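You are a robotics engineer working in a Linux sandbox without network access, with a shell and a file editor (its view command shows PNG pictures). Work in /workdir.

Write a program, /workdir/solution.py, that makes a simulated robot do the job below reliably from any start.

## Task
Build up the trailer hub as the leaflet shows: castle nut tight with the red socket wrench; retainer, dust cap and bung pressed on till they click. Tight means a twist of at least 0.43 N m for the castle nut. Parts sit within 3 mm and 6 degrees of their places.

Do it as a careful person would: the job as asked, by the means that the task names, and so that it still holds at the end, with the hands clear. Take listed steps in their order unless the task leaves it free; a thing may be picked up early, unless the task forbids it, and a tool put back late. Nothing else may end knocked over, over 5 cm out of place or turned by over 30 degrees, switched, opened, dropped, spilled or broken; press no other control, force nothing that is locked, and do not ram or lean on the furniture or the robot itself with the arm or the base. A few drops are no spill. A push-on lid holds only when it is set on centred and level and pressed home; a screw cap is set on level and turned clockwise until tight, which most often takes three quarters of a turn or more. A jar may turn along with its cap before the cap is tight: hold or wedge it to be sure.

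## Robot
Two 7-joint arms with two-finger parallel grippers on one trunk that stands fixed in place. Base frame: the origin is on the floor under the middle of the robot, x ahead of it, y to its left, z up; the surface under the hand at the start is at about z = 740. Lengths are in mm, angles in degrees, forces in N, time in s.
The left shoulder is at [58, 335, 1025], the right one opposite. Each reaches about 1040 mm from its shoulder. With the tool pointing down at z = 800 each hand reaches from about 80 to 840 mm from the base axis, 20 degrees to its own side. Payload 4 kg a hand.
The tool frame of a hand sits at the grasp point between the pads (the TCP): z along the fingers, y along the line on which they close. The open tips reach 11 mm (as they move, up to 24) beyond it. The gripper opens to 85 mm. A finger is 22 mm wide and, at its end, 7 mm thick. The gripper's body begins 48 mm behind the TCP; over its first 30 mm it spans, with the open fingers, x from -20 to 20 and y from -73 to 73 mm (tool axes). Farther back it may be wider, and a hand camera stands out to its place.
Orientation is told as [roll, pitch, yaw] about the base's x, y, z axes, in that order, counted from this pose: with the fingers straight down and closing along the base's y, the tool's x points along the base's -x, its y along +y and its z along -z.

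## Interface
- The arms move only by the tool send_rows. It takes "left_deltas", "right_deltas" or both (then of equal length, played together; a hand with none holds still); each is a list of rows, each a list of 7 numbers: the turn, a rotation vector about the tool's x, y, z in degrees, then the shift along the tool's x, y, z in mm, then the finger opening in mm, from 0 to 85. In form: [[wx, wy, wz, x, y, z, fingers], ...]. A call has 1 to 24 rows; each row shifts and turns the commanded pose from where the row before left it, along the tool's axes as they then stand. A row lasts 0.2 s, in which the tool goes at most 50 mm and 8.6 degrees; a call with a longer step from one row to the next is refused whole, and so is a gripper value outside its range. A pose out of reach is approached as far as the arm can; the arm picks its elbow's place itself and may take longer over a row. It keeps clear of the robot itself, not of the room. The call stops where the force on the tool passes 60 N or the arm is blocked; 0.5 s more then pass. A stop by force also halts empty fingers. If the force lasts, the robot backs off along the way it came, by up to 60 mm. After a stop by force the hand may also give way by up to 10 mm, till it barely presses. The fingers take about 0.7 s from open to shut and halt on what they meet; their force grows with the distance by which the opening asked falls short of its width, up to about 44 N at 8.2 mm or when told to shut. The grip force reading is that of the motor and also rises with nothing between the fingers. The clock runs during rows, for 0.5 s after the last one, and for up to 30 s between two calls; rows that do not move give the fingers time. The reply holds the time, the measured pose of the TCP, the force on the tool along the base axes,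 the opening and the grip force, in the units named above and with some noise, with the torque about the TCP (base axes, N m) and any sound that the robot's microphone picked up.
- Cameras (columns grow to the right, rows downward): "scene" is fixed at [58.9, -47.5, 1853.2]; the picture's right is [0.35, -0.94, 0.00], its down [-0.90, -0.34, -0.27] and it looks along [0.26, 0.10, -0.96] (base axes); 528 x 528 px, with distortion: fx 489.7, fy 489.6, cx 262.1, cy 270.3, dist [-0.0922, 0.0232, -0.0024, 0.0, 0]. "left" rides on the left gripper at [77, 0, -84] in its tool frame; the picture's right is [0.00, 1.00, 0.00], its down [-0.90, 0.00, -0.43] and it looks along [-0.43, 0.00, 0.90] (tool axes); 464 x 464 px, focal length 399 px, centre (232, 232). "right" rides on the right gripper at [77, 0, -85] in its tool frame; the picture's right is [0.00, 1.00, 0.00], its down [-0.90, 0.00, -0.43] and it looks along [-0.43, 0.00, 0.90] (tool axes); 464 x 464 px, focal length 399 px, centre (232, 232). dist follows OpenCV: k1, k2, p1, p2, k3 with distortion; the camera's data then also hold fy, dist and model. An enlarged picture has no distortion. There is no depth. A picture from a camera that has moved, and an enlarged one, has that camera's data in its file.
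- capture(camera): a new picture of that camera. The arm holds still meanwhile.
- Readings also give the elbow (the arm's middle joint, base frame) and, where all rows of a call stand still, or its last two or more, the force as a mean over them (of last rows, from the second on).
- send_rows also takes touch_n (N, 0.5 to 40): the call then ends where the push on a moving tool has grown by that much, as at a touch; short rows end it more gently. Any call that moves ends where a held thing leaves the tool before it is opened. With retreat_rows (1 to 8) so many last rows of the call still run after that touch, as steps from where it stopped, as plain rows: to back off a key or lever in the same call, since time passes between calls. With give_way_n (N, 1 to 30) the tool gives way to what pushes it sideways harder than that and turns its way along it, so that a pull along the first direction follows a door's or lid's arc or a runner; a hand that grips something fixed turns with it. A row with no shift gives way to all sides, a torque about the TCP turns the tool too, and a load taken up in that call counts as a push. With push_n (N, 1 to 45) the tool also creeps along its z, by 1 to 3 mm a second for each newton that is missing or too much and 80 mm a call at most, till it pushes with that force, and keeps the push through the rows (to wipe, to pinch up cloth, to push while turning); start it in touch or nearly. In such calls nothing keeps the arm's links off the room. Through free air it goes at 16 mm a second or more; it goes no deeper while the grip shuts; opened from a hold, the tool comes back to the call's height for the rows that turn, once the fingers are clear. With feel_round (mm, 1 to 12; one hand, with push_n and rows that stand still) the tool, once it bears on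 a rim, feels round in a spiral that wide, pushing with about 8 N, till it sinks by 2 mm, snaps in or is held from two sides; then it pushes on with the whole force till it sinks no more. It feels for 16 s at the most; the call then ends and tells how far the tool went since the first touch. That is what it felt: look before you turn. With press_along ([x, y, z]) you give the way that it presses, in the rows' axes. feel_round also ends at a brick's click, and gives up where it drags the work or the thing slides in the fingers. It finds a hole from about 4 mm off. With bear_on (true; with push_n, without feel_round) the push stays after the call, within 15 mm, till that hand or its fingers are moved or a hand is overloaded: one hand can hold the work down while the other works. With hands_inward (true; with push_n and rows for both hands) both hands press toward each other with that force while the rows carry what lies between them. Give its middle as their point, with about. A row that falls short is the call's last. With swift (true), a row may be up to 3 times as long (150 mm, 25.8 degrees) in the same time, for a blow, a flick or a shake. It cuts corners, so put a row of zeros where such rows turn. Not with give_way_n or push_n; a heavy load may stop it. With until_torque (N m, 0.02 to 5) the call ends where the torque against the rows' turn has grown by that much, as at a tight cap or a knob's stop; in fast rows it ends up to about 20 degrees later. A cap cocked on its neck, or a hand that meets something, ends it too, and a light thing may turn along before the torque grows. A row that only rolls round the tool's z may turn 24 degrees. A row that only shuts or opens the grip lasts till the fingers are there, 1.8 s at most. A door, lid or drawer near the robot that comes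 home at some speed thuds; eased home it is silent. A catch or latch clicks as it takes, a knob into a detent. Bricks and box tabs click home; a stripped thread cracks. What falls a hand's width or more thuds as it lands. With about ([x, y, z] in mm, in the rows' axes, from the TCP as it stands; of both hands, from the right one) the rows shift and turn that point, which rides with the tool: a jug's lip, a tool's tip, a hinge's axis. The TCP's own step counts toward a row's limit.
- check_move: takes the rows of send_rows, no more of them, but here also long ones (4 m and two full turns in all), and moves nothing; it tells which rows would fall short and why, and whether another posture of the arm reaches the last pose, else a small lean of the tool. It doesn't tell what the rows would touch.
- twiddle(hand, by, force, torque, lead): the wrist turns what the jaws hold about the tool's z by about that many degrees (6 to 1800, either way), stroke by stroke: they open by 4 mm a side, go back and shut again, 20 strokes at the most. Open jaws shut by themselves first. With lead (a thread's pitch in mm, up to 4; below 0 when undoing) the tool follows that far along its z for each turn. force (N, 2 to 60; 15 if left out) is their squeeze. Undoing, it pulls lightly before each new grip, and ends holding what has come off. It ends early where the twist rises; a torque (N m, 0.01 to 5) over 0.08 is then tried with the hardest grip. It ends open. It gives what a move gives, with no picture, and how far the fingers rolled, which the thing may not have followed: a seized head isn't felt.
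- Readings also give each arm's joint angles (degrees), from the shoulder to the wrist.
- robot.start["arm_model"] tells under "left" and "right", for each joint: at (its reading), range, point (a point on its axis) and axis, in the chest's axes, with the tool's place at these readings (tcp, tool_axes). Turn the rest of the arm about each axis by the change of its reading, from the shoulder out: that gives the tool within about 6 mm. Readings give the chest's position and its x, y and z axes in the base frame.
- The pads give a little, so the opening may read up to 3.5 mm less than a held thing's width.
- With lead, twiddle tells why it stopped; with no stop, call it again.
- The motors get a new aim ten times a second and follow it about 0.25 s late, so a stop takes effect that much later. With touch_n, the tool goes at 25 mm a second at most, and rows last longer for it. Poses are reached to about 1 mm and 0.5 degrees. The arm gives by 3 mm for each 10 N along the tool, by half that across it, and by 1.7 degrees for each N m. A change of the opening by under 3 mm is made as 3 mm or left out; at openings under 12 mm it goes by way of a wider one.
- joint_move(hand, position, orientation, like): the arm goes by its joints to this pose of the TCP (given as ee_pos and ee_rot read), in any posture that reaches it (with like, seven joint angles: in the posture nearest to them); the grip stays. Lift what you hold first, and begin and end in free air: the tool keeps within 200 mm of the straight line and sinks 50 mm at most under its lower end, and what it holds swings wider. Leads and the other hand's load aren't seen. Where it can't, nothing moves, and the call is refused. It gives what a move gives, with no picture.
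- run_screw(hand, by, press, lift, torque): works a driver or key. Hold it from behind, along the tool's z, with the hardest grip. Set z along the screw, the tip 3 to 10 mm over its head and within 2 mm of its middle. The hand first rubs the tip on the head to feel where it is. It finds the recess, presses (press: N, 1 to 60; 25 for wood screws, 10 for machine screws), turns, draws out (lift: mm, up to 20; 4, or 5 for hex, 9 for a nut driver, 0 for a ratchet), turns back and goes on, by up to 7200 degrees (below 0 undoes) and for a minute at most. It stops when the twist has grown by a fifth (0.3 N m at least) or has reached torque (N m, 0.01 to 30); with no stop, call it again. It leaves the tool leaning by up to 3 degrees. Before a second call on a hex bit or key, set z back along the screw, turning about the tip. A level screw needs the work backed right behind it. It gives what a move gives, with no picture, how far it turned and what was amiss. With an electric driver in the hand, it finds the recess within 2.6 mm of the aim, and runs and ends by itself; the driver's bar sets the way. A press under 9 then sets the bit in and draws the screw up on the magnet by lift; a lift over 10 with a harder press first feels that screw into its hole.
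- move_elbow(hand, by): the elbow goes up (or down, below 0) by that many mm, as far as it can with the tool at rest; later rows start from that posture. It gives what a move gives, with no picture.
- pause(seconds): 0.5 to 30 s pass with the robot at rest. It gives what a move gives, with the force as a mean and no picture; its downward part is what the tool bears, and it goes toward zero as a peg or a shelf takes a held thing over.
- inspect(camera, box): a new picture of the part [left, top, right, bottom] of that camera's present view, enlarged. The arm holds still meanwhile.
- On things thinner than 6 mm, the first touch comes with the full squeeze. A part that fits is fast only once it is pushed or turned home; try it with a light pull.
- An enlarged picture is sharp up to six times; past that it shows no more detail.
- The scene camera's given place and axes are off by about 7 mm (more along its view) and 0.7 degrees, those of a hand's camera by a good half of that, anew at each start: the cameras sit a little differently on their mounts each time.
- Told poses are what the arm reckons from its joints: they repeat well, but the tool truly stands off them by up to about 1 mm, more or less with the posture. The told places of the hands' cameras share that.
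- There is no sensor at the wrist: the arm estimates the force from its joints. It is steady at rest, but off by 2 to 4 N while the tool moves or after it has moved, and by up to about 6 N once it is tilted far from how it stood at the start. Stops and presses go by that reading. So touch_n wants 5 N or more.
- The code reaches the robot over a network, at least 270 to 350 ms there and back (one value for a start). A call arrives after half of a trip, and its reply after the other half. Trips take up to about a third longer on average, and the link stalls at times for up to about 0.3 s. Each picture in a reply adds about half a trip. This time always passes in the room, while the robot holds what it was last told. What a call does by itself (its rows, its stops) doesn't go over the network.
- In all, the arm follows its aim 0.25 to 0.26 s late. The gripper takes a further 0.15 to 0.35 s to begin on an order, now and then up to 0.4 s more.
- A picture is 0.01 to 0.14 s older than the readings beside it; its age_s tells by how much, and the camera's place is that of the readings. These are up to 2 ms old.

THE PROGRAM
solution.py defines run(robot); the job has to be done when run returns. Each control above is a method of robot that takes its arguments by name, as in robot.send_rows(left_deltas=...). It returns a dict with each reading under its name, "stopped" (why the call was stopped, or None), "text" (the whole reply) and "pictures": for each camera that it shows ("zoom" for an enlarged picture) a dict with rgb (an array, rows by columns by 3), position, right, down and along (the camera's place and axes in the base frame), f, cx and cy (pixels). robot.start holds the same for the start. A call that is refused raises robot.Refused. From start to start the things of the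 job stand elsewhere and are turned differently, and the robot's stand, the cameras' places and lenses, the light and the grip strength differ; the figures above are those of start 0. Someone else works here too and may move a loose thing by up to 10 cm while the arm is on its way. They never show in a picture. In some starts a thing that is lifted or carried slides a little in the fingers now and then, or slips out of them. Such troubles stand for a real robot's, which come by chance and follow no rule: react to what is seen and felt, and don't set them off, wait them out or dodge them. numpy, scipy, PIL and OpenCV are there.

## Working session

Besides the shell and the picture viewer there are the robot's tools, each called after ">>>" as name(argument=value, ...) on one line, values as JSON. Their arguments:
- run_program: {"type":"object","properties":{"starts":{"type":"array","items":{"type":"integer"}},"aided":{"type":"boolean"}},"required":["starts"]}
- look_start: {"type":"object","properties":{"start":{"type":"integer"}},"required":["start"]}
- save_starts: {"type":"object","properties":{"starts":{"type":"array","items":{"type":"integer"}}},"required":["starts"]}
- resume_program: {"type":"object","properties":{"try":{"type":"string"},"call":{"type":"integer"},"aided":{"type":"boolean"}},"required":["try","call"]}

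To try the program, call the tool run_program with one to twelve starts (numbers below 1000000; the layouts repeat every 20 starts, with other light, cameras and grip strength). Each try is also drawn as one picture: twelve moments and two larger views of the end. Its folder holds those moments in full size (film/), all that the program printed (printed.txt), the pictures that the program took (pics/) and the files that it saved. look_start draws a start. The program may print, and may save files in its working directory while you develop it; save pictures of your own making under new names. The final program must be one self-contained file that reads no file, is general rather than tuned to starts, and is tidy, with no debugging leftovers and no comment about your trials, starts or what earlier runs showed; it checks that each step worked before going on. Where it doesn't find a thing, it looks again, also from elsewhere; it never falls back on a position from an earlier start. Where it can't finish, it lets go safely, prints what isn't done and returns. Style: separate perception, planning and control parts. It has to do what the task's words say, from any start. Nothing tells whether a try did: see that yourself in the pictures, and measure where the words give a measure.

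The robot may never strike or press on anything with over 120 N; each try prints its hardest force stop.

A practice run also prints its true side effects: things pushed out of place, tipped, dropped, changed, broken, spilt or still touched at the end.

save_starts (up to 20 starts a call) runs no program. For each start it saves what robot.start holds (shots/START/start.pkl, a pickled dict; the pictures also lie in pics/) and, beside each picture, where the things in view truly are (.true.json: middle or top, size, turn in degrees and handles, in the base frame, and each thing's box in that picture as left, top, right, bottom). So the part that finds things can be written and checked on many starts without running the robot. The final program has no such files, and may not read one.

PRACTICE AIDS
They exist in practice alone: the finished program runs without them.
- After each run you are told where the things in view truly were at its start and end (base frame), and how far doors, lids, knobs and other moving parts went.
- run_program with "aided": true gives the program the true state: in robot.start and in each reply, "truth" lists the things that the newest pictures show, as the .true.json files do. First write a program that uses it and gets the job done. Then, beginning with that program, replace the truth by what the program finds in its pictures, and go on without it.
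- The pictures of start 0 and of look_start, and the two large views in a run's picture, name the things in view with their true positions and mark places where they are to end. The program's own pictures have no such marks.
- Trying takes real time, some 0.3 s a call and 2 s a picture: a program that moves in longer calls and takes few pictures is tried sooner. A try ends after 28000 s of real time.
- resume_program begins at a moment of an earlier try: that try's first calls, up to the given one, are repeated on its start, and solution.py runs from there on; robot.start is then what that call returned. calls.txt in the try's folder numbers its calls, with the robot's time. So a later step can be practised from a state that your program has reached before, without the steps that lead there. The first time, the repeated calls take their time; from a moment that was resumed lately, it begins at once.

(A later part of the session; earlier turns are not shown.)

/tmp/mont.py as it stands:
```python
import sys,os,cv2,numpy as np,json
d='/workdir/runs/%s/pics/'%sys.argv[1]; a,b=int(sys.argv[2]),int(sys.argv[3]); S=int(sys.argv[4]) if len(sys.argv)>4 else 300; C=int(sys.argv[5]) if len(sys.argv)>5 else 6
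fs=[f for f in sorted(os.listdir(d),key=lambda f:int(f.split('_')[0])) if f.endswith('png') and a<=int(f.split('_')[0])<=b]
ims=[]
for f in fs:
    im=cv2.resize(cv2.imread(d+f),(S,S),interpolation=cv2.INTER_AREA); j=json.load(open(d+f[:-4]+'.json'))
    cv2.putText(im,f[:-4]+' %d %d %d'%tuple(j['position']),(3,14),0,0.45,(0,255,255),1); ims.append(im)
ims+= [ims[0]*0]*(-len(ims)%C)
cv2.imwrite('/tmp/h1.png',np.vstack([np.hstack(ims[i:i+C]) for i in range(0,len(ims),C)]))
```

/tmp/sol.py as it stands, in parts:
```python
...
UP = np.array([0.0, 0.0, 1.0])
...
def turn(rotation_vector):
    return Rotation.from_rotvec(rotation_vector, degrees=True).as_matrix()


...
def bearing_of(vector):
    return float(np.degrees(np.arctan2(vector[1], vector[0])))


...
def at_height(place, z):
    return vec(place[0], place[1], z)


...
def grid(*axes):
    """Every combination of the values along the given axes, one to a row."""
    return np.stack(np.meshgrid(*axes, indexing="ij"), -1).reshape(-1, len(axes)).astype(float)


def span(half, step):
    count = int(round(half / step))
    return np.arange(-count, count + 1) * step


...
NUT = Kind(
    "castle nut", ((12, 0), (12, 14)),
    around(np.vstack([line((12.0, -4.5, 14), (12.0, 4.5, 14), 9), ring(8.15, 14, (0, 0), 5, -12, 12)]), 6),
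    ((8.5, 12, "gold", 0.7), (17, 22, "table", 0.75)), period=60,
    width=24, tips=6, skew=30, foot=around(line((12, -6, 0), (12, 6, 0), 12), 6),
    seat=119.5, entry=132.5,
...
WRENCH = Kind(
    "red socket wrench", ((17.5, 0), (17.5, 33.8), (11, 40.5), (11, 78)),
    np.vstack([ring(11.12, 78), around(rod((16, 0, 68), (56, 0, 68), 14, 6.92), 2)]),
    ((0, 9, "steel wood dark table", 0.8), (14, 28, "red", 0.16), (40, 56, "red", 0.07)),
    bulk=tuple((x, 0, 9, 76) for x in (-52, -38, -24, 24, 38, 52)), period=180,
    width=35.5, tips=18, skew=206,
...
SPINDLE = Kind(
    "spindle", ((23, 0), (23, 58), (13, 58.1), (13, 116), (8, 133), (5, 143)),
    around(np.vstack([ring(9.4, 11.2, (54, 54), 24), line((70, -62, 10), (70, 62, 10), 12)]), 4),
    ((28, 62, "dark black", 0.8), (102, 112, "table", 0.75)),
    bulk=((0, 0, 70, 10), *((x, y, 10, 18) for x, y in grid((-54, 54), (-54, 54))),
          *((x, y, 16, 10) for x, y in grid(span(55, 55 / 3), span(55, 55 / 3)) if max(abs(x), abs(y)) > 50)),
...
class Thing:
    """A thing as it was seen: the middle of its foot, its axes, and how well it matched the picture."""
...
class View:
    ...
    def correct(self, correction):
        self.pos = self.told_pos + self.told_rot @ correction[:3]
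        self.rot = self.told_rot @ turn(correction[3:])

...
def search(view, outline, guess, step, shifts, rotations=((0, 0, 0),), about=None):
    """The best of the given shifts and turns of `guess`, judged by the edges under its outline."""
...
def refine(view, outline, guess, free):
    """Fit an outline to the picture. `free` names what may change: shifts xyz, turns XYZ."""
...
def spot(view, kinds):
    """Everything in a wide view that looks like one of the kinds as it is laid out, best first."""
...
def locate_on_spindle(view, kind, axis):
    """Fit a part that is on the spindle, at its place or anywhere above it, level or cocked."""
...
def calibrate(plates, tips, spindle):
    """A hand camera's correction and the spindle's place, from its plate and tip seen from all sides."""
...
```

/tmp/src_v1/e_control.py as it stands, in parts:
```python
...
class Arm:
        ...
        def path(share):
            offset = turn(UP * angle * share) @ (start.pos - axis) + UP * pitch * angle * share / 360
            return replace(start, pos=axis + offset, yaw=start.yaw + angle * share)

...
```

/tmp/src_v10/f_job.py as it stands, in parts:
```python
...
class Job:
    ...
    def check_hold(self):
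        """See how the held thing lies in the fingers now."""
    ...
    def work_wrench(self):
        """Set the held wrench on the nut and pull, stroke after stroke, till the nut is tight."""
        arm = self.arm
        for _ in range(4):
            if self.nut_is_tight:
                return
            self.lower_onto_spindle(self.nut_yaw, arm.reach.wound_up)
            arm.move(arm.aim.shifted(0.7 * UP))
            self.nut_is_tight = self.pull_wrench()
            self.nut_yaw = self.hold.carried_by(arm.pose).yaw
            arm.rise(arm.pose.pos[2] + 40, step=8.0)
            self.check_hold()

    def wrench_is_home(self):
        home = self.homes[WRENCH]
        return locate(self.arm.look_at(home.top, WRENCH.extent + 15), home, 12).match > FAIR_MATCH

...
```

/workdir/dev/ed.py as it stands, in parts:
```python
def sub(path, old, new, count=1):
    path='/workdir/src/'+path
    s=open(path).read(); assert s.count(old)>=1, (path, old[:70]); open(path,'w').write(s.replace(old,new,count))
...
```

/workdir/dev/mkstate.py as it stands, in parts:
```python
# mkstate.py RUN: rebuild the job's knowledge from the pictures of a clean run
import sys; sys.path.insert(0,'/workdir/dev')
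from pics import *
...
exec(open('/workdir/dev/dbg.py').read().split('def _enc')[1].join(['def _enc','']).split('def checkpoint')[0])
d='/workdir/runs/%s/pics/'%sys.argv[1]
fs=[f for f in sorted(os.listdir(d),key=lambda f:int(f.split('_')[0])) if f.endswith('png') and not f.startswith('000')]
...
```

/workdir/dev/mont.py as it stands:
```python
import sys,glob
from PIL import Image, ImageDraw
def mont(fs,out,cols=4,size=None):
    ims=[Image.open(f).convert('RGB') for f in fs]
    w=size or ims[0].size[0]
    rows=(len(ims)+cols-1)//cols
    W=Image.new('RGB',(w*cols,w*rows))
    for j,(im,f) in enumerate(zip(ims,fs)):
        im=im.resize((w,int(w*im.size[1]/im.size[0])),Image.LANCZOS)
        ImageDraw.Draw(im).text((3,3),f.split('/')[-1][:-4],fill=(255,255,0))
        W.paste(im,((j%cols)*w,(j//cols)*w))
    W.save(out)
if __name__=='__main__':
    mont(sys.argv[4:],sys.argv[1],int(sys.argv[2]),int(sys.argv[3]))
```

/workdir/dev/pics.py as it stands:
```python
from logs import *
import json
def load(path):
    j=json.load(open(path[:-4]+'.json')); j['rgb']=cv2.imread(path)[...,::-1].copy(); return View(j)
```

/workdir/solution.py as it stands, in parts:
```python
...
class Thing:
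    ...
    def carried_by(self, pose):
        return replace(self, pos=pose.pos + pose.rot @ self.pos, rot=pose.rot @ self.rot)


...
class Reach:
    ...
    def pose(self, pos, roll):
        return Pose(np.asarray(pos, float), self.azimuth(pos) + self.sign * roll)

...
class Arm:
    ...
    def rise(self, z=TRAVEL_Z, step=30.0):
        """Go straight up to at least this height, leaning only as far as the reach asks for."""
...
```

```bash
cd /workdir; cat src/[a-z]_*.py > /tmp/sol.py; cat > /tmp/y.py <<'EOF'
import sys; sys.path.insert(0,'/workdir/dev')
from pics import *
def hand_of(v, mount):
    rot = v.rot @ mount.rot.T
    return v.pos - rot @ mount.pos, rot
class P:
    def __init__(s,pos,rot): s.pos,s.rot=pos,rot
for run,axis,nuts,wr in (('055_start3006',(530,50),('357_zoom','463_zoom'),('372_right','414_right','417_right','431_right','441_right','478_right','527_right')),
                         ('055_start3010',(430,100),('370_zoom','484_zoom'),('385_right','434_right','437_right','447_right','461_right','502_right','553_right'))):
    d='/workdir/runs/%s/pics/'%run
    import os
    fs=[f for f in sorted(os.listdir(d),key=lambda f:int(f.split('_')[0])) if f.endswith('png') and not f.startswith('000')]
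    n=next(i for i,f in enumerate(fs) if 'zoom' in f)-1
    views=[load(d+f) for f in fs[:n]]
    sp=max([t for v in views[:8] for t in spot(v,[SPINDLE])],key=lambda t:t.match)
    V=[load(d+f) for f in fs[n:n+6]]
    c,found=calibrate(V[::2],V[1::2],sp); print(run,c,found.pos)
    for f in nuts:
        v=load(d+f+'.png'); v.correct(c); t=locate_on_spindle(v,NUT,found.pos); print(' nut',f,round(t.match,2),round(t.yaw%60,1),t.pos)
    for f in wr:
        v=load(d+f+'.png'); v.correct(c)
        best=None
        for z in (893,900,908):
          g=Thing(WRENCH,at_height(found.pos,z),turn(UP*(bearing_of(-(v.pos-found.pos))+206)))
          t=search(v,WRENCH.held_outline,g,1.0,grid(span(6,1),span(6,1),span(5,1)),np.outer(span(15,2),UP))
          t=refine(v,WRENCH.held_outline,t,'xyzZ')
          if best is None or t.match>best.match: best=t
        print(' wrench',f,round(best.match,2),round(best.yaw%60,1),best.pos)
EOF
OMP_NUM_THREADS=1 python3 /tmp/y.py
```

```text
055_start3006 [ 2.5 -1.8  0.5 -0.  -0.4 -0. ] [531.1  49.4 740. ]
 nut 357_zoom 0.89 14.7 [531.1  49.3 860.5]
 nut 463_zoom 0.89 44.3 [531.2  49.2 858.9]
 wrench 372_right 0.91 14.6 [529.6  49.4 903.4]
 wrench 414_right 0.9 43.9 [529.9  48.5 902.1]
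 wrench 417_right 0.9 36.4 [532.5  49.4 903.1]
 wrench 431_right 0.85 37.8 [528.8  47.5 898.7]
 wrench 441_right 0.84 40.9 [527.7  48.5 898.5]
 wrench 478_right 0.9 44.2 [530.   48.1 903.5]
 wrench 527_right 0.91 27.8 [530.   49.7 900.1]
055_start3010 [-0.7 -5.  -3.3  0.2  0.2  0.1] [430.7 100.6 740. ]
 nut 370_zoom 0.94 41.1 [430.9 100.7 860.8]
 nut 484_zoom 0.88 54.7 [430.6 100.6 859.1]
 wrench 385_right 0.93 41.2 [430.7 100.2 903.9]
 wrench 434_right 0.94 53.4 [429.8  98.4 899. ]
 wrench 437_right 0.91 46.0 [430.8 103.2 902.9]
 wrench 447_right 0.88 45.9 [427.3  94.2 897.8]
 wrench 461_right 0.48 45.5 [428.2  92.6 903.7]
 wrench 502_right 0.92 54.0 [432.7 101.4 903.2]
 wrench 553_right 0.92 35.6 [428.7 100.1 899.4]
```

```bash
cd /workdir; python3 - <<'EOF'
import sys; sys.path.insert(0, 'dev')
from ed import *
sub('f_job.py', '''            self.nut_yaw = self.hold.carried_by(arm.pose).yaw
            arm.rise(arm.pose.pos[2] + 40, step=8.0)
            self.check_hold()
''', '''            try:
                arm.rise(arm.pose.pos[2] + 40, step=8.0)
                self.check_hold()       # a pull may roll the socket between the pads
            finally:
                self.nut_yaw = self.hold.carried_by(arm.pose).yaw
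''')
EOF
dev/final.sh; diff /tmp/sol_055.py solution.py; cp solution.py /tmp/sol_056.py; python3 -c "import solution; print('ok')"
```

```text
unused top: []
2176,2178c2176,2180
<             self.nut_yaw = self.hold.carried_by(arm.pose).yaw
<             arm.rise(arm.pose.pos[2] + 40, step=8.0)
<             self.check_hold()
---
>             try:
>                 arm.rise(arm.pose.pos[2] + 40, step=8.0)
>                 self.check_hold()       # a pull may roll the socket between the pads
>             finally:
>                 self.nut_yaw = self.hold.carried_by(arm.pose).yaw
ok
```

>>> run_program(starts=[3012,3013,3014,3015,3016,3017,3018,3019,3026,3028,3029,3030], aided=false)

```text
start 3012: the program ran to its end; ended at 1200 s after 565 calls; force stops 0; side effects: none; picture: runs/056_start3012/film.png
truly, at the start (base frame, mm): grease seal middle [516.0, 313.0, 744.0], turned 94.0 degrees; large bearing middle [345.0, 93.0, 747.0], turned -172.0 degrees; hub casting middle [538.0, 497.0, 775.0], turned 84.0 degrees; small bearing middle [319.0, 322.0, 747.0], turned -125.0 degrees; spindle washer middle [370.0, 10.0, 760.0], turned -90.0 degrees; castle nut middle [470.0, -136.0, 747.0], turned -129.0 degrees; nut retainer middle [442.0, -47.0, 746.0], turned 40.0 degrees; dust cap middle [583.0, 48.0, 759.0], turned 121.0 degrees; rubber bung middle [529.0, -57.0, 747.0], turned -55.0 degrees; red socket wrench middle [503.0, -239.0, 779.0], turned -90.0 degrees; trailer hub leaflet middle [730.0, 126.0, 873.0], turned -90.0 degrees
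truly, at the end (base frame, mm): hub casting middle [480.0, 150.0, 825.0], turned 90.0 degrees; dust cap middle [480.0, 150.0, 875.0], turned 32.0 degrees; rubber bung middle [480.0, 150.0, 896.0], turned -39.0 degrees; red socket wrench middle [503.0, -240.0, 779.0], turned -90.0 degrees
The hub is built up.

start 3013: the program ran to its end; ended at 1180 s after 545 calls; force stops 0; side effects: none; picture: runs/056_start3013/film.png
truly, at the start (base frame, mm): grease seal middle [354.0, -20.0, 744.0], turned -143.0 degrees; hub casting middle [572.0, 277.0, 775.0], turned 147.0 degrees; small bearing middle [502.0, 145.0, 747.0], turned -29.0 degrees; spindle washer middle [420.0, -140.0, 760.0], turned -90.0 degrees; castle nut middle [677.0, -171.0, 747.0], turned -158.0 degrees; nut retainer middle [661.0, -233.0, 746.0], turned 21.0 degrees; dust cap middle [662.0, 20.0, 759.0], turned -164.0 degrees; rubber bung middle [554.0, -122.0, 747.0], turned -49.0 degrees; red socket wrench middle [488.0, -362.0, 779.0], turned -89.0 degrees
truly, at the end (base frame, mm): hub casting middle [530.0, 0.0, 825.0], turned -179.0 degrees; spindle washer middle [530.0, 0.0, 857.0], turned -111.0 degrees; dust cap middle [530.0, 0.0, 875.0], turned -159.0 degrees; rubber bung middle [530.0, 0.0, 897.0], turned 73.0 degrees; red socket wrench middle [489.0, -364.0, 779.0], turned -89.0 degrees
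The hub is built up.

start 3014: the program ran to its end; ended at 1169 s after 556 calls; force stops 0; side effects: none; picture: runs/056_start3014/film.png
truly, at the start (base frame, mm): grease seal middle [338.0, 186.0, 744.0], turned 111.0 degrees; large bearing middle [389.0, 264.0, 747.0], turned -82.0 degrees; hub casting middle [522.0, 335.0, 775.0], turned -10.0 degrees; small bearing middle [375.0, 504.0, 747.0], turned -94.0 degrees; spindle washer middle [370.0, -40.0, 760.0], turned -90.0 degrees; castle nut middle [565.0, 56.0, 747.0], turned 16.0 degrees; nut retainer middle [523.0, -29.0, 746.0], turned 0.0 degrees; dust cap middle [343.0, 79.0, 759.0], turned -4.0 degrees; rubber bung middle [519.0, -83.0, 747.0], turned -55.0 degrees; trailer hub leaflet middle [741.0, 211.0, 873.0], turned -81.0 degrees; red socket wrench middle [482.0, -251.0, 779.0], turned -65.0 degrees
truly, at the end (base frame, mm): hub casting middle [480.0, 100.0, 825.0], turned -1.0 degrees; small bearing middle [480.0, 100.0, 848.0], turned -159.0 degrees; spindle washer middle [480.0, 100.0, 857.0], turned -108.0 degrees; castle nut middle [480.0, 100.0, 866.0], turned 151.0 degrees; nut retainer middle [480.0, 100.0, 871.0], turned 102.0 degrees; dust cap middle [480.0, 100.0, 875.0], turned -113.0 degrees; rubber bung middle [480.0, 100.0, 897.0], turned -37.0 degrees; red socket wrench middle [482.0, -252.0, 779.0], turned -65.0 degrees
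The hub is built up.

start 3015: the program ran to its end; ended at 1156 s after 568 calls; force stops 0; side effects: none; picture: runs/056_start3015/film.png
truly, at the start (base frame, mm): grease seal middle [416.0, 154.0, 744.0], turned 1.0 degrees; large bearing middle [385.0, 282.0, 747.0], turned -136.0 degrees; hub casting middle [590.0, 240.0, 775.0], turned 95.0 degrees; small bearing middle [353.0, 476.0, 747.0], turned -23.0 degrees; spindle washer middle [370.0, -90.0, 760.0], turned -90.0 degrees; castle nut middle [365.0, -233.0, 747.0], turned 46.0 degrees; nut retainer middle [505.0, -117.0, 746.0], turned -70.0 degrees; dust cap middle [366.0, -390.0, 759.0], turned 178.0 degrees; rubber bung middle [547.0, -259.0, 747.0], turned 128.0 degrees; red socket wrench middle [613.0, -191.0, 779.0], turned -80.0 degrees
truly, at the end (base frame, mm): hub casting middle [480.0, 50.0, 825.0], turned 89.0 degrees; spindle washer middle [480.0, 50.0, 857.0], turned -104.0 degrees; castle nut middle [480.0, 50.0, 866.0], turned -145.0 degrees; nut retainer middle [480.0, 50.0, 871.0], turned -54.0 degrees; dust cap middle [480.0, 50.0, 875.0], turned -129.0 degrees; rubber bung middle [480.0, 50.0, 896.0], turned 161.0 degrees
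The hub is built up.

start 3016: the program ran to its end; ended at 1194 s after 542 calls; force stops 1, the hardest at 60 N; side effects: none; picture: runs/056_start3016/film.png
truly, at the start (base frame, mm): grease seal middle [461.0, 157.0, 744.0], turned 108.0 degrees; large bearing middle [262.0, 163.0, 747.0], turned -128.0 degrees; hub casting middle [492.0, 337.0, 775.0], turned -25.0 degrees; small bearing middle [263.0, 368.0, 747.0], turned -81.0 degrees; spindle washer middle [320.0, -140.0, 760.0], turned -90.0 degrees; castle nut middle [281.0, -14.0, 747.0], turned -105.0 degrees; nut retainer middle [316.0, -260.0, 746.0], turned 87.0 degrees; dust cap middle [437.0, -168.0, 759.0], turned -93.0 degrees; rubber bung middle [530.0, -109.0, 747.0], turned 42.0 degrees; red socket wrench middle [478.0, -280.0, 779.0], turned -80.0 degrees; trailer hub leaflet middle [737.0, -18.0, 873.0], turned -104.0 degrees
truly, at the end (base frame, mm): hub casting middle [430.0, 0.0, 825.0], turned -4.0 degrees; small bearing middle [430.0, 0.0, 848.0], turned -139.0 degrees; spindle washer middle [430.0, 0.0, 857.0], turned -92.0 degrees; castle nut middle [430.0, 0.0, 866.0], turned 140.0 degrees; dust cap middle [430.0, 0.0, 875.0], turned -15.0 degrees; rubber bung middle [430.0, 0.0, 896.0], turned 148.0 degrees; red socket wrench middle [479.0, -282.0, 779.0], turned -81.0 degrees
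The hub is built up.

start 3017: the program ran to its end; ended at 1200 s after 587 calls; force stops 0; side effects: none; picture: runs/056_start3017/film.png
truly, at the start (base frame, mm): grease seal middle [318.0, 99.0, 744.0], turned -26.0 degrees; large bearing middle [323.0, 188.0, 747.0], turned 45.0 degrees; hub casting middle [439.0, 455.0, 775.0], turned 152.0 degrees; small bearing middle [580.0, 125.0, 747.0], turned 93.0 degrees; spindle washer middle [370.0, -140.0, 760.0], turned -90.0 degrees; castle nut middle [303.0, -259.0, 747.0], turned -131.0 degrees; nut retainer middle [468.0, -177.0, 746.0], turned -20.0 degrees; dust cap middle [488.0, 138.0, 759.0], turned 115.0 degrees; rubber bung middle [572.0, -132.0, 747.0], turned -128.0 degrees; red socket wrench middle [557.0, -301.0, 779.0], turned -109.0 degrees
truly, at the end (base frame, mm): hub casting middle [480.0, 0.0, 825.0], turned 85.0 degrees; small bearing middle [480.0, 0.0, 848.0], turned 85.0 degrees; spindle washer middle [480.0, -1.0, 857.0], turned -107.0 degrees; castle nut middle [480.0, 0.0, 866.0], turned -167.0 degrees; nut retainer middle [480.0, 0.0, 871.0], turned -4.0 degrees; dust cap middle [480.0, 0.0, 875.0], turned 21.0 degrees; rubber bung middle [480.0, 0.0, 896.0], turned -101.0 degrees; red socket wrench middle [557.0, -302.0, 779.0], turned -110.0 degrees
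The hub is built up.

start 3018: the program ran to its end; ended at 1064 s after 517 calls; force stops 0; side effects: none; picture: runs/056_start3018/film.png
truly, at the start (base frame, mm): grease seal middle [299.0, 479.0, 744.0], turned -147.0 degrees; large bearing middle [494.0, 236.0, 747.0], turned -153.0 degrees; hub casting middle [486.0, 393.0, 775.0], turned -80.0 degrees; small bearing middle [283.0, 103.0, 747.0], turned 3.0 degrees; spindle washer middle [320.0, -40.0, 760.0], turned -90.0 degrees; castle nut middle [519.0, -125.0, 747.0], turned 104.0 degrees; nut retainer middle [314.0, -116.0, 746.0], turned 91.0 degrees; dust cap middle [277.0, 31.0, 759.0], turned 81.0 degrees; rubber bung middle [502.0, -4.0, 747.0], turned 123.0 degrees; red socket wrench middle [456.0, -158.0, 779.0], turned -81.0 degrees
truly, at the end (base frame, mm): hub casting middle [430.0, 100.0, 825.0], turned -92.0 degrees; nut retainer middle [430.0, 100.0, 871.0], turned 60.0 degrees; dust cap middle [430.0, 100.0, 875.0], turned 11.0 degrees; rubber bung middle [430.0, 100.0, 897.0], turned -124.0 degrees
The hub is built up.

start 3019: the program ran to its end; ended at 1141 s after 528 calls; force stops 0; side effects: none; picture: runs/056_start3019/film.png
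truly, at the start (base frame, mm): grease seal middle [370.0, 253.0, 744.0], turned -58.0 degrees; large bearing middle [483.0, 432.0, 747.0], turned 23.0 degrees; hub casting middle [525.0, 299.0, 775.0], turned -104.0 degrees; small bearing middle [395.0, 360.0, 747.0], turned 115.0 degrees; spindle washer middle [320.0, -40.0, 760.0], turned -90.0 degrees; castle nut middle [288.0, 82.0, 747.0], turned -133.0 degrees; nut retainer middle [465.0, -197.0, 746.0], turned 157.0 degrees; dust cap middle [265.0, -196.0, 759.0], turned -159.0 degrees; rubber bung middle [414.0, -106.0, 747.0], turned 84.0 degrees; red socket wrench middle [562.0, -159.0, 779.0], turned -90.0 degrees; trailer hub leaflet middle [725.0, 41.0, 873.0], turned -88.0 degrees
truly, at the end (base frame, mm): hub casting middle [430.0, 100.0, 825.0], turned -91.0 degrees; dust cap middle [430.0, 100.0, 875.0], turned -123.0 degrees; rubber bung middle [430.0, 100.0, 896.0], turned 103.0 degrees
The hub is built up.

start 3026: the program ran to its end; ended at 1115 s after 544 calls; force stops 0; side effects: none; picture: runs/056_start3026/film.png
truly, at the start (base frame, mm): grease seal middle [368.0, 47.0, 744.0], turned -139.0 degrees; large bearing middle [483.0, 179.0, 747.0], turned -71.0 degrees; hub casting middle [525.0, 337.0, 775.0], turned 174.0 degrees; small bearing middle [414.0, 161.0, 747.0], turned 64.0 degrees; spindle washer middle [420.0, -90.0, 760.0], turned -90.0 degrees; castle nut middle [595.0, -128.0, 747.0], turned -70.0 degrees; nut retainer middle [389.0, -249.0, 746.0], turned 130.0 degrees; dust cap middle [482.0, -233.0, 759.0], turned -149.0 degrees; rubber bung middle [354.0, -122.0, 747.0], turned 136.0 degrees
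truly, at the end (base frame, mm): hub casting middle [530.0, 50.0, 825.0], turned 179.0 degrees; spindle washer middle [529.0, 50.0, 857.0], turned -112.0 degrees; nut retainer middle [530.0, 50.0, 871.0], turned 150.0 degrees; dust cap middle [530.0, 50.0, 875.0], turned -123.0 degrees; rubber bung middle [530.0, 50.0, 896.0], turned 150.0 degrees; red socket wrench middle [637.0, -284.0, 779.0], turned -97.0 degrees
The hub is built up.

start 3028: the program ran to its end; ended at 1419 s after 681 calls; force stops 0; side effects: none; picture: runs/056_start3028/film.png
truly, at the start (base frame, mm): grease seal middle [393.0, 391.0, 744.0], turned 26.0 degrees; large bearing middle [437.0, 79.0, 747.0], turned 171.0 degrees; hub casting middle [613.0, 269.0, 775.0], turned -44.0 degrees; small bearing middle [581.0, 98.0, 747.0], turned 35.0 degrees; spindle washer middle [420.0, -190.0, 760.0], turned -90.0 degrees; castle nut middle [543.0, -191.0, 747.0], turned -25.0 degrees; nut retainer middle [436.0, -291.0, 746.0], turned 5.0 degrees; dust cap middle [673.0, -107.0, 759.0], turned 62.0 degrees; rubber bung middle [550.0, -442.0, 747.0], turned -129.0 degrees; red socket wrench middle [476.0, -412.0, 779.0], turned -83.0 degrees
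truly, at the end (base frame, mm): hub casting middle [530.0, -50.0, 825.0], turned -1.0 degrees; small bearing middle [530.0, -50.0, 848.0], turned 44.0 degrees; dust cap middle [530.0, -50.0, 875.0], turned 123.0 degrees; rubber bung middle [530.0, -50.0, 897.0], turned -86.0 degrees; red socket wrench middle [475.0, -414.0, 779.0], turned 97.0 degrees
The hub is built up.

start 3029: the program ran to its end; ended at 2065 s after 980 calls; force stops 0; side effects: none; picture: runs/056_start3029/film.png
truly, at the start (base frame, mm): grease seal middle [554.0, 64.0, 744.0], turned 62.0 degrees; large bearing middle [380.0, 5.0, 747.0], turned 30.0 degrees; hub casting middle [571.0, 206.0, 775.0], turned 38.0 degrees; small bearing middle [372.0, 248.0, 747.0], turned 147.0 degrees; spindle washer middle [420.0, -240.0, 760.0], turned -90.0 degrees; castle nut middle [396.0, -78.0, 747.0], turned -15.0 degrees; nut retainer middle [340.0, -107.0, 746.0], turned -63.0 degrees; dust cap middle [646.0, -177.0, 759.0], turned 90.0 degrees; rubber bung middle [558.0, -237.0, 747.0], turned 178.0 degrees
truly, at the end (base frame, mm): hub casting middle [530.0, -100.0, 825.0], turned 89.0 degrees; castle nut middle [530.0, -100.0, 866.0], turned -52.0 degrees; nut retainer middle [530.0, -100.0, 871.0], turned -81.0 degrees; dust cap middle [530.0, -100.0, 875.0], turned 142.0 degrees; rubber bung middle [530.0, -100.0, 896.0], turned -108.0 degrees; red socket wrench middle [582.0, -460.0, 779.0], turned -51.0 degrees
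The hub is built up.

start 3030: the program ran to its end; ended at 1208 s after 578 calls; force stops 0; side effects: none; picture: runs/056_start3030/film.png
truly, at the start (base frame, mm): grease seal middle [572.0, 165.0, 744.0], turned 101.0 degrees; large bearing middle [270.0, 79.0, 747.0], turned 68.0 degrees; hub casting middle [380.0, 277.0, 775.0], turned -78.0 degrees; small bearing middle [283.0, 156.0, 747.0], turned -166.0 degrees; spindle washer middle [320.0, -40.0, 760.0], turned -90.0 degrees; castle nut middle [438.0, -166.0, 747.0], turned 151.0 degrees; nut retainer middle [299.0, -251.0, 746.0], turned -102.0 degrees; dust cap middle [528.0, -9.0, 759.0], turned -69.0 degrees; rubber bung middle [461.0, -99.0, 747.0], turned 83.0 degrees; red socket wrench middle [563.0, -202.0, 779.0], turned -89.0 degrees
truly, at the end (base frame, mm): hub casting middle [430.0, 100.0, 825.0], turned -90.0 degrees; dust cap middle [430.0, 100.0, 875.0], turned 25.0 degrees; rubber bung middle [430.0, 100.0, 896.0], turned 103.0 degrees
The hub is built up.
```

```bash
cd /workdir; cmp solution.py /tmp/sol_056.py && echo same; python3 - <<'EOF'
import cv2, numpy as np, glob
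ims=[]
for d in sorted(glob.glob('runs/056_*')):
    im=cv2.imread(d+'/film.png')
    a=im[600:1000,120:520].copy(); cv2.putText(a,d[-4:],(5,20),0,0.7,(0,255,255),2); ims.append(a)
cv2.imwrite('/tmp/ends.png',np.vstack([np.hstack(ims[i:i+4]) for i in range(0,12,4)]))
EOF
for d in runs/056_*; do echo $d $(awk '{print $4}' $d/calls.txt | sort | uniq -c | tr '\n' ' '); done
python3 /tmp/mont.py 056_start3029 60 1200 150 13; cp /tmp/h1.png /tmp/m3029.png; python3 /tmp/mont.py 056_start3028 60 1200 170 11; cp /tmp/h1.png /tmp/m3028.png
```

```text
same
runs/056_start3012 32 capture 47 inspect 484 send_rows 2 twiddle
runs/056_start3013 32 capture 48 inspect 462 send_rows 3 twiddle
runs/056_start3014 32 capture 48 inspect 474 send_rows 2 twiddle
runs/056_start3015 30 capture 46 inspect 490 send_rows 2 twiddle
runs/056_start3016 31 capture 48 inspect 461 send_rows 2 twiddle
runs/056_start3017 33 capture 52 inspect 500 send_rows 2 twiddle
runs/056_start3018 28 capture 46 inspect 441 send_rows 2 twiddle
runs/056_start3019 30 capture 46 inspect 450 send_rows 2 twiddle
runs/056_start3026 32 capture 47 inspect 463 send_rows 2 twiddle
runs/056_start3028 37 capture 59 inspect 583 send_rows 2 twiddle
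runs/056_start3029 98 capture 174 inspect 1 joint_move 705 send_rows 2 twiddle
runs/056_start3030 34 capture 52 inspect 490 send_rows 2 twiddle
```

View /tmp/ends.png

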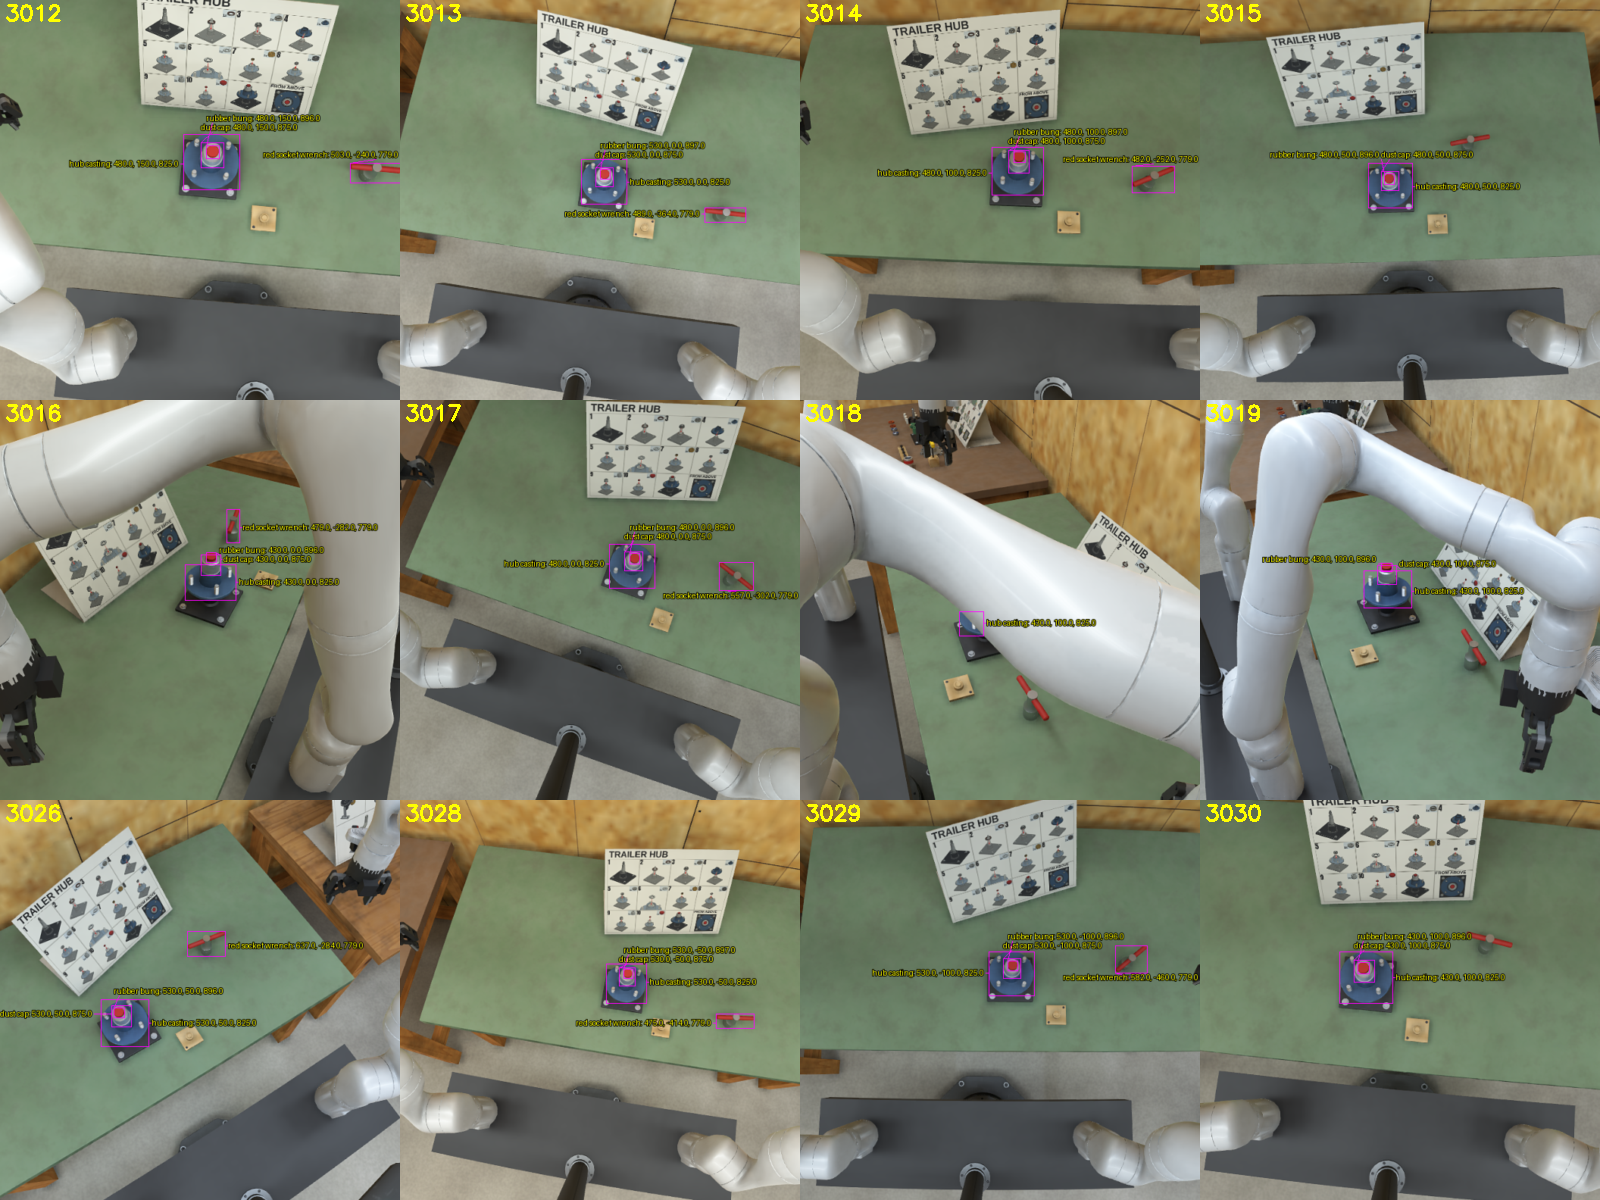

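View /tmp/m3029.png

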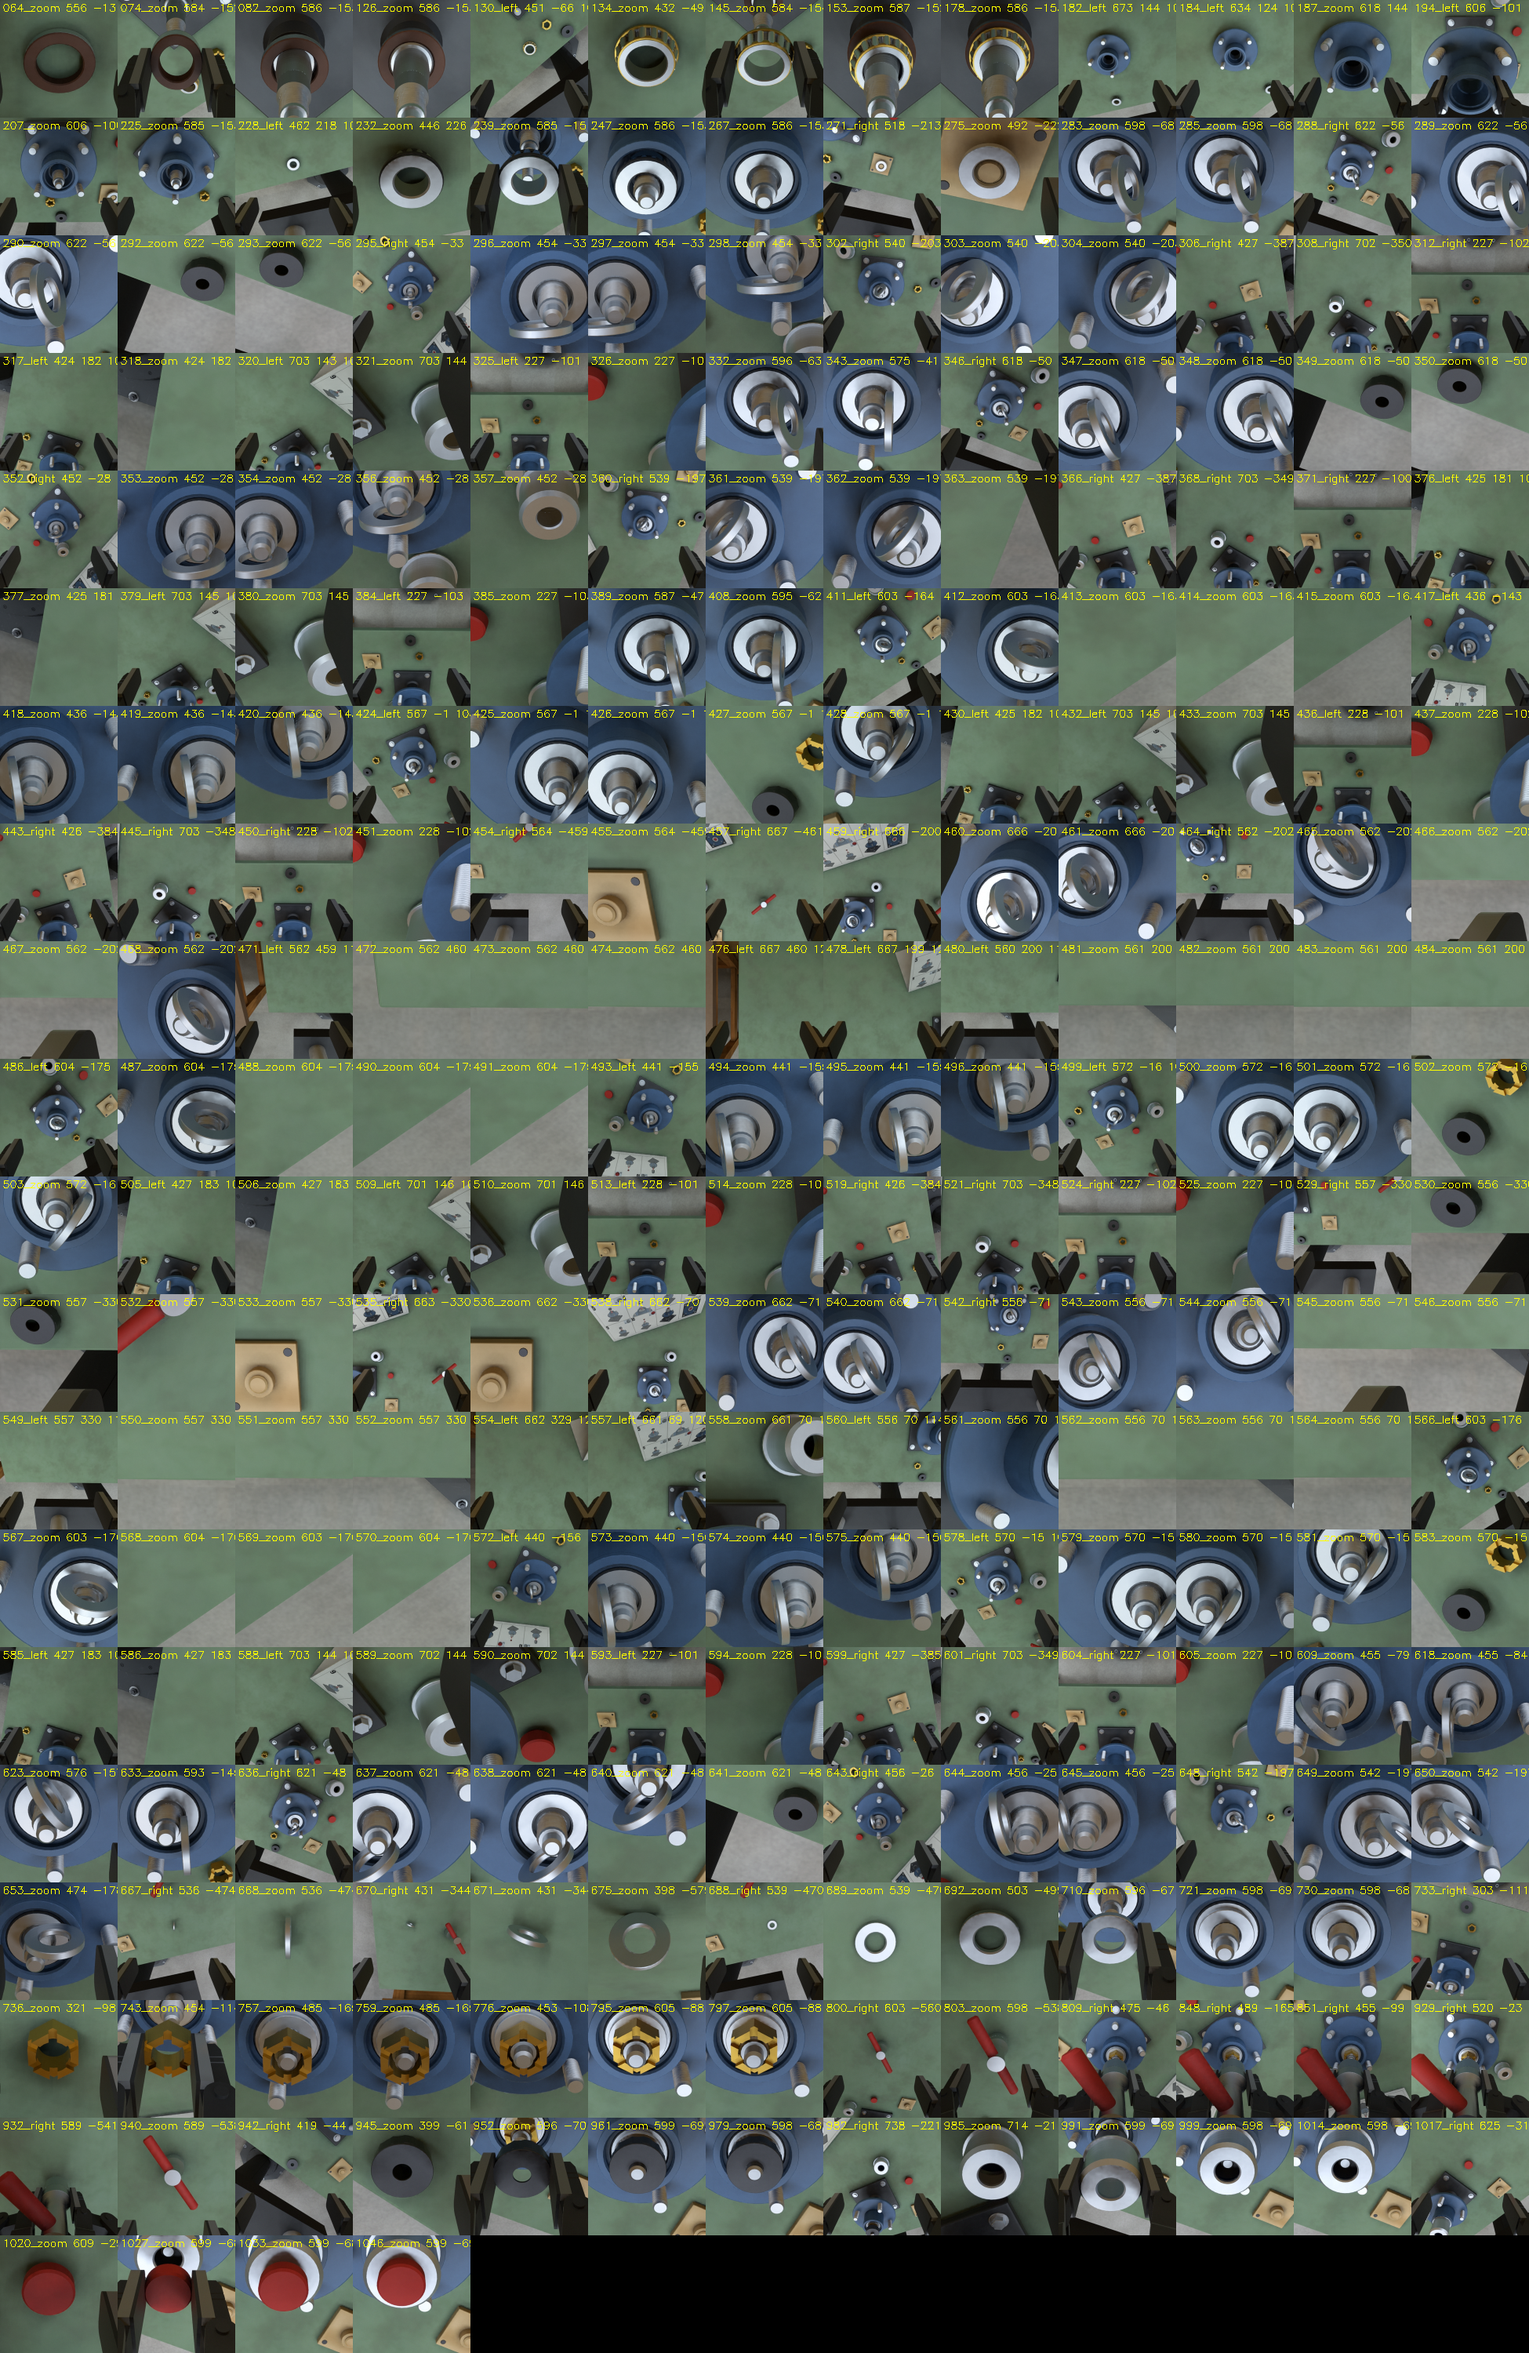

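```bash
cd /workdir; cat > /tmp/z.py <<'EOF'
import os, json, glob, cv2, numpy as np
rows=[]
for d in sorted(glob.glob('/workdir/runs/056_*')):
    fs=[f for f in sorted(os.listdir(d+'/pics'),key=lambda f:int(f.split('_')[0])) if f.endswith('png') and not f.startswith('000')]
    n=next(i for i,f in enumerate(fs) if 'zoom' in f)-1+12
    J=[json.load(open(d+'/pics/'+f[:-4]+'.json')) for f in fs]
    hunts=[f for f,j in zip(fs[n:],J[n:]) if 'zoom' not in f and j['position'][2]>1070]
    print(d[-4:], 'survey', n-12, 'job pictures', len(fs)-n, 'search views', hunts[:8])
EOF
python3 /tmp/z.py; for s in 3013 3014 3016 3017 3030 3012 3026; do python3 /tmp/mont.py 056_start$s 50 1200 120 16; cp /tmp/h1.png /tmp/m$s.png; done; python3 - <<'EOF'
import cv2, numpy as np
for name,ss in (('a',(3013,3014,3016)),('b',(3017,3030)),('c',(3012,3026))):
    ims=[]
    for s in ss:
        im=cv2.imread(f'/tmp/m{s}.png'); bar=np.zeros((26,im.shape[1],3),np.uint8); cv2.putText(bar,str(s),(5,20),0,0.7,(255,255,255),2); ims+=[bar,im]
    cv2.imwrite(f'/tmp/g{name}.png',np.vstack(ims))
EOF
```

```text
3012 survey 8 job pictures 59 search views []
3013 survey 8 job pictures 60 search views []
3014 survey 8 job pictures 60 search views ['308_right.png']
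3015 survey 8 job pictures 56 search views []
3016 survey 8 job pictures 59 search views ['233_left.png']
3017 survey 8 job pictures 65 search views ['074_left.png', '139_left.png', '321_right.png']
3018 survey 8 job pictures 54 search views []
3019 survey 8 job pictures 56 search views []
3026 survey 8 job pictures 59 search views []
3028 survey 8 job pictures 76 search views ['379_right.png', '382_right.png', '401_right.png', '428_right.png', '431_right.png', '451_right.png', '473_right.png']
3029 survey 8 job pictures 252 search views ['288_right.png', '295_right.png', '302_right.png', '346_right.png', '352_right.png', '360_right.png', '411_left.png', '417_left.png']
3030 survey 8 job pictures 66 search views ['127_right.png', '153_right.png', '225_left.png']
```

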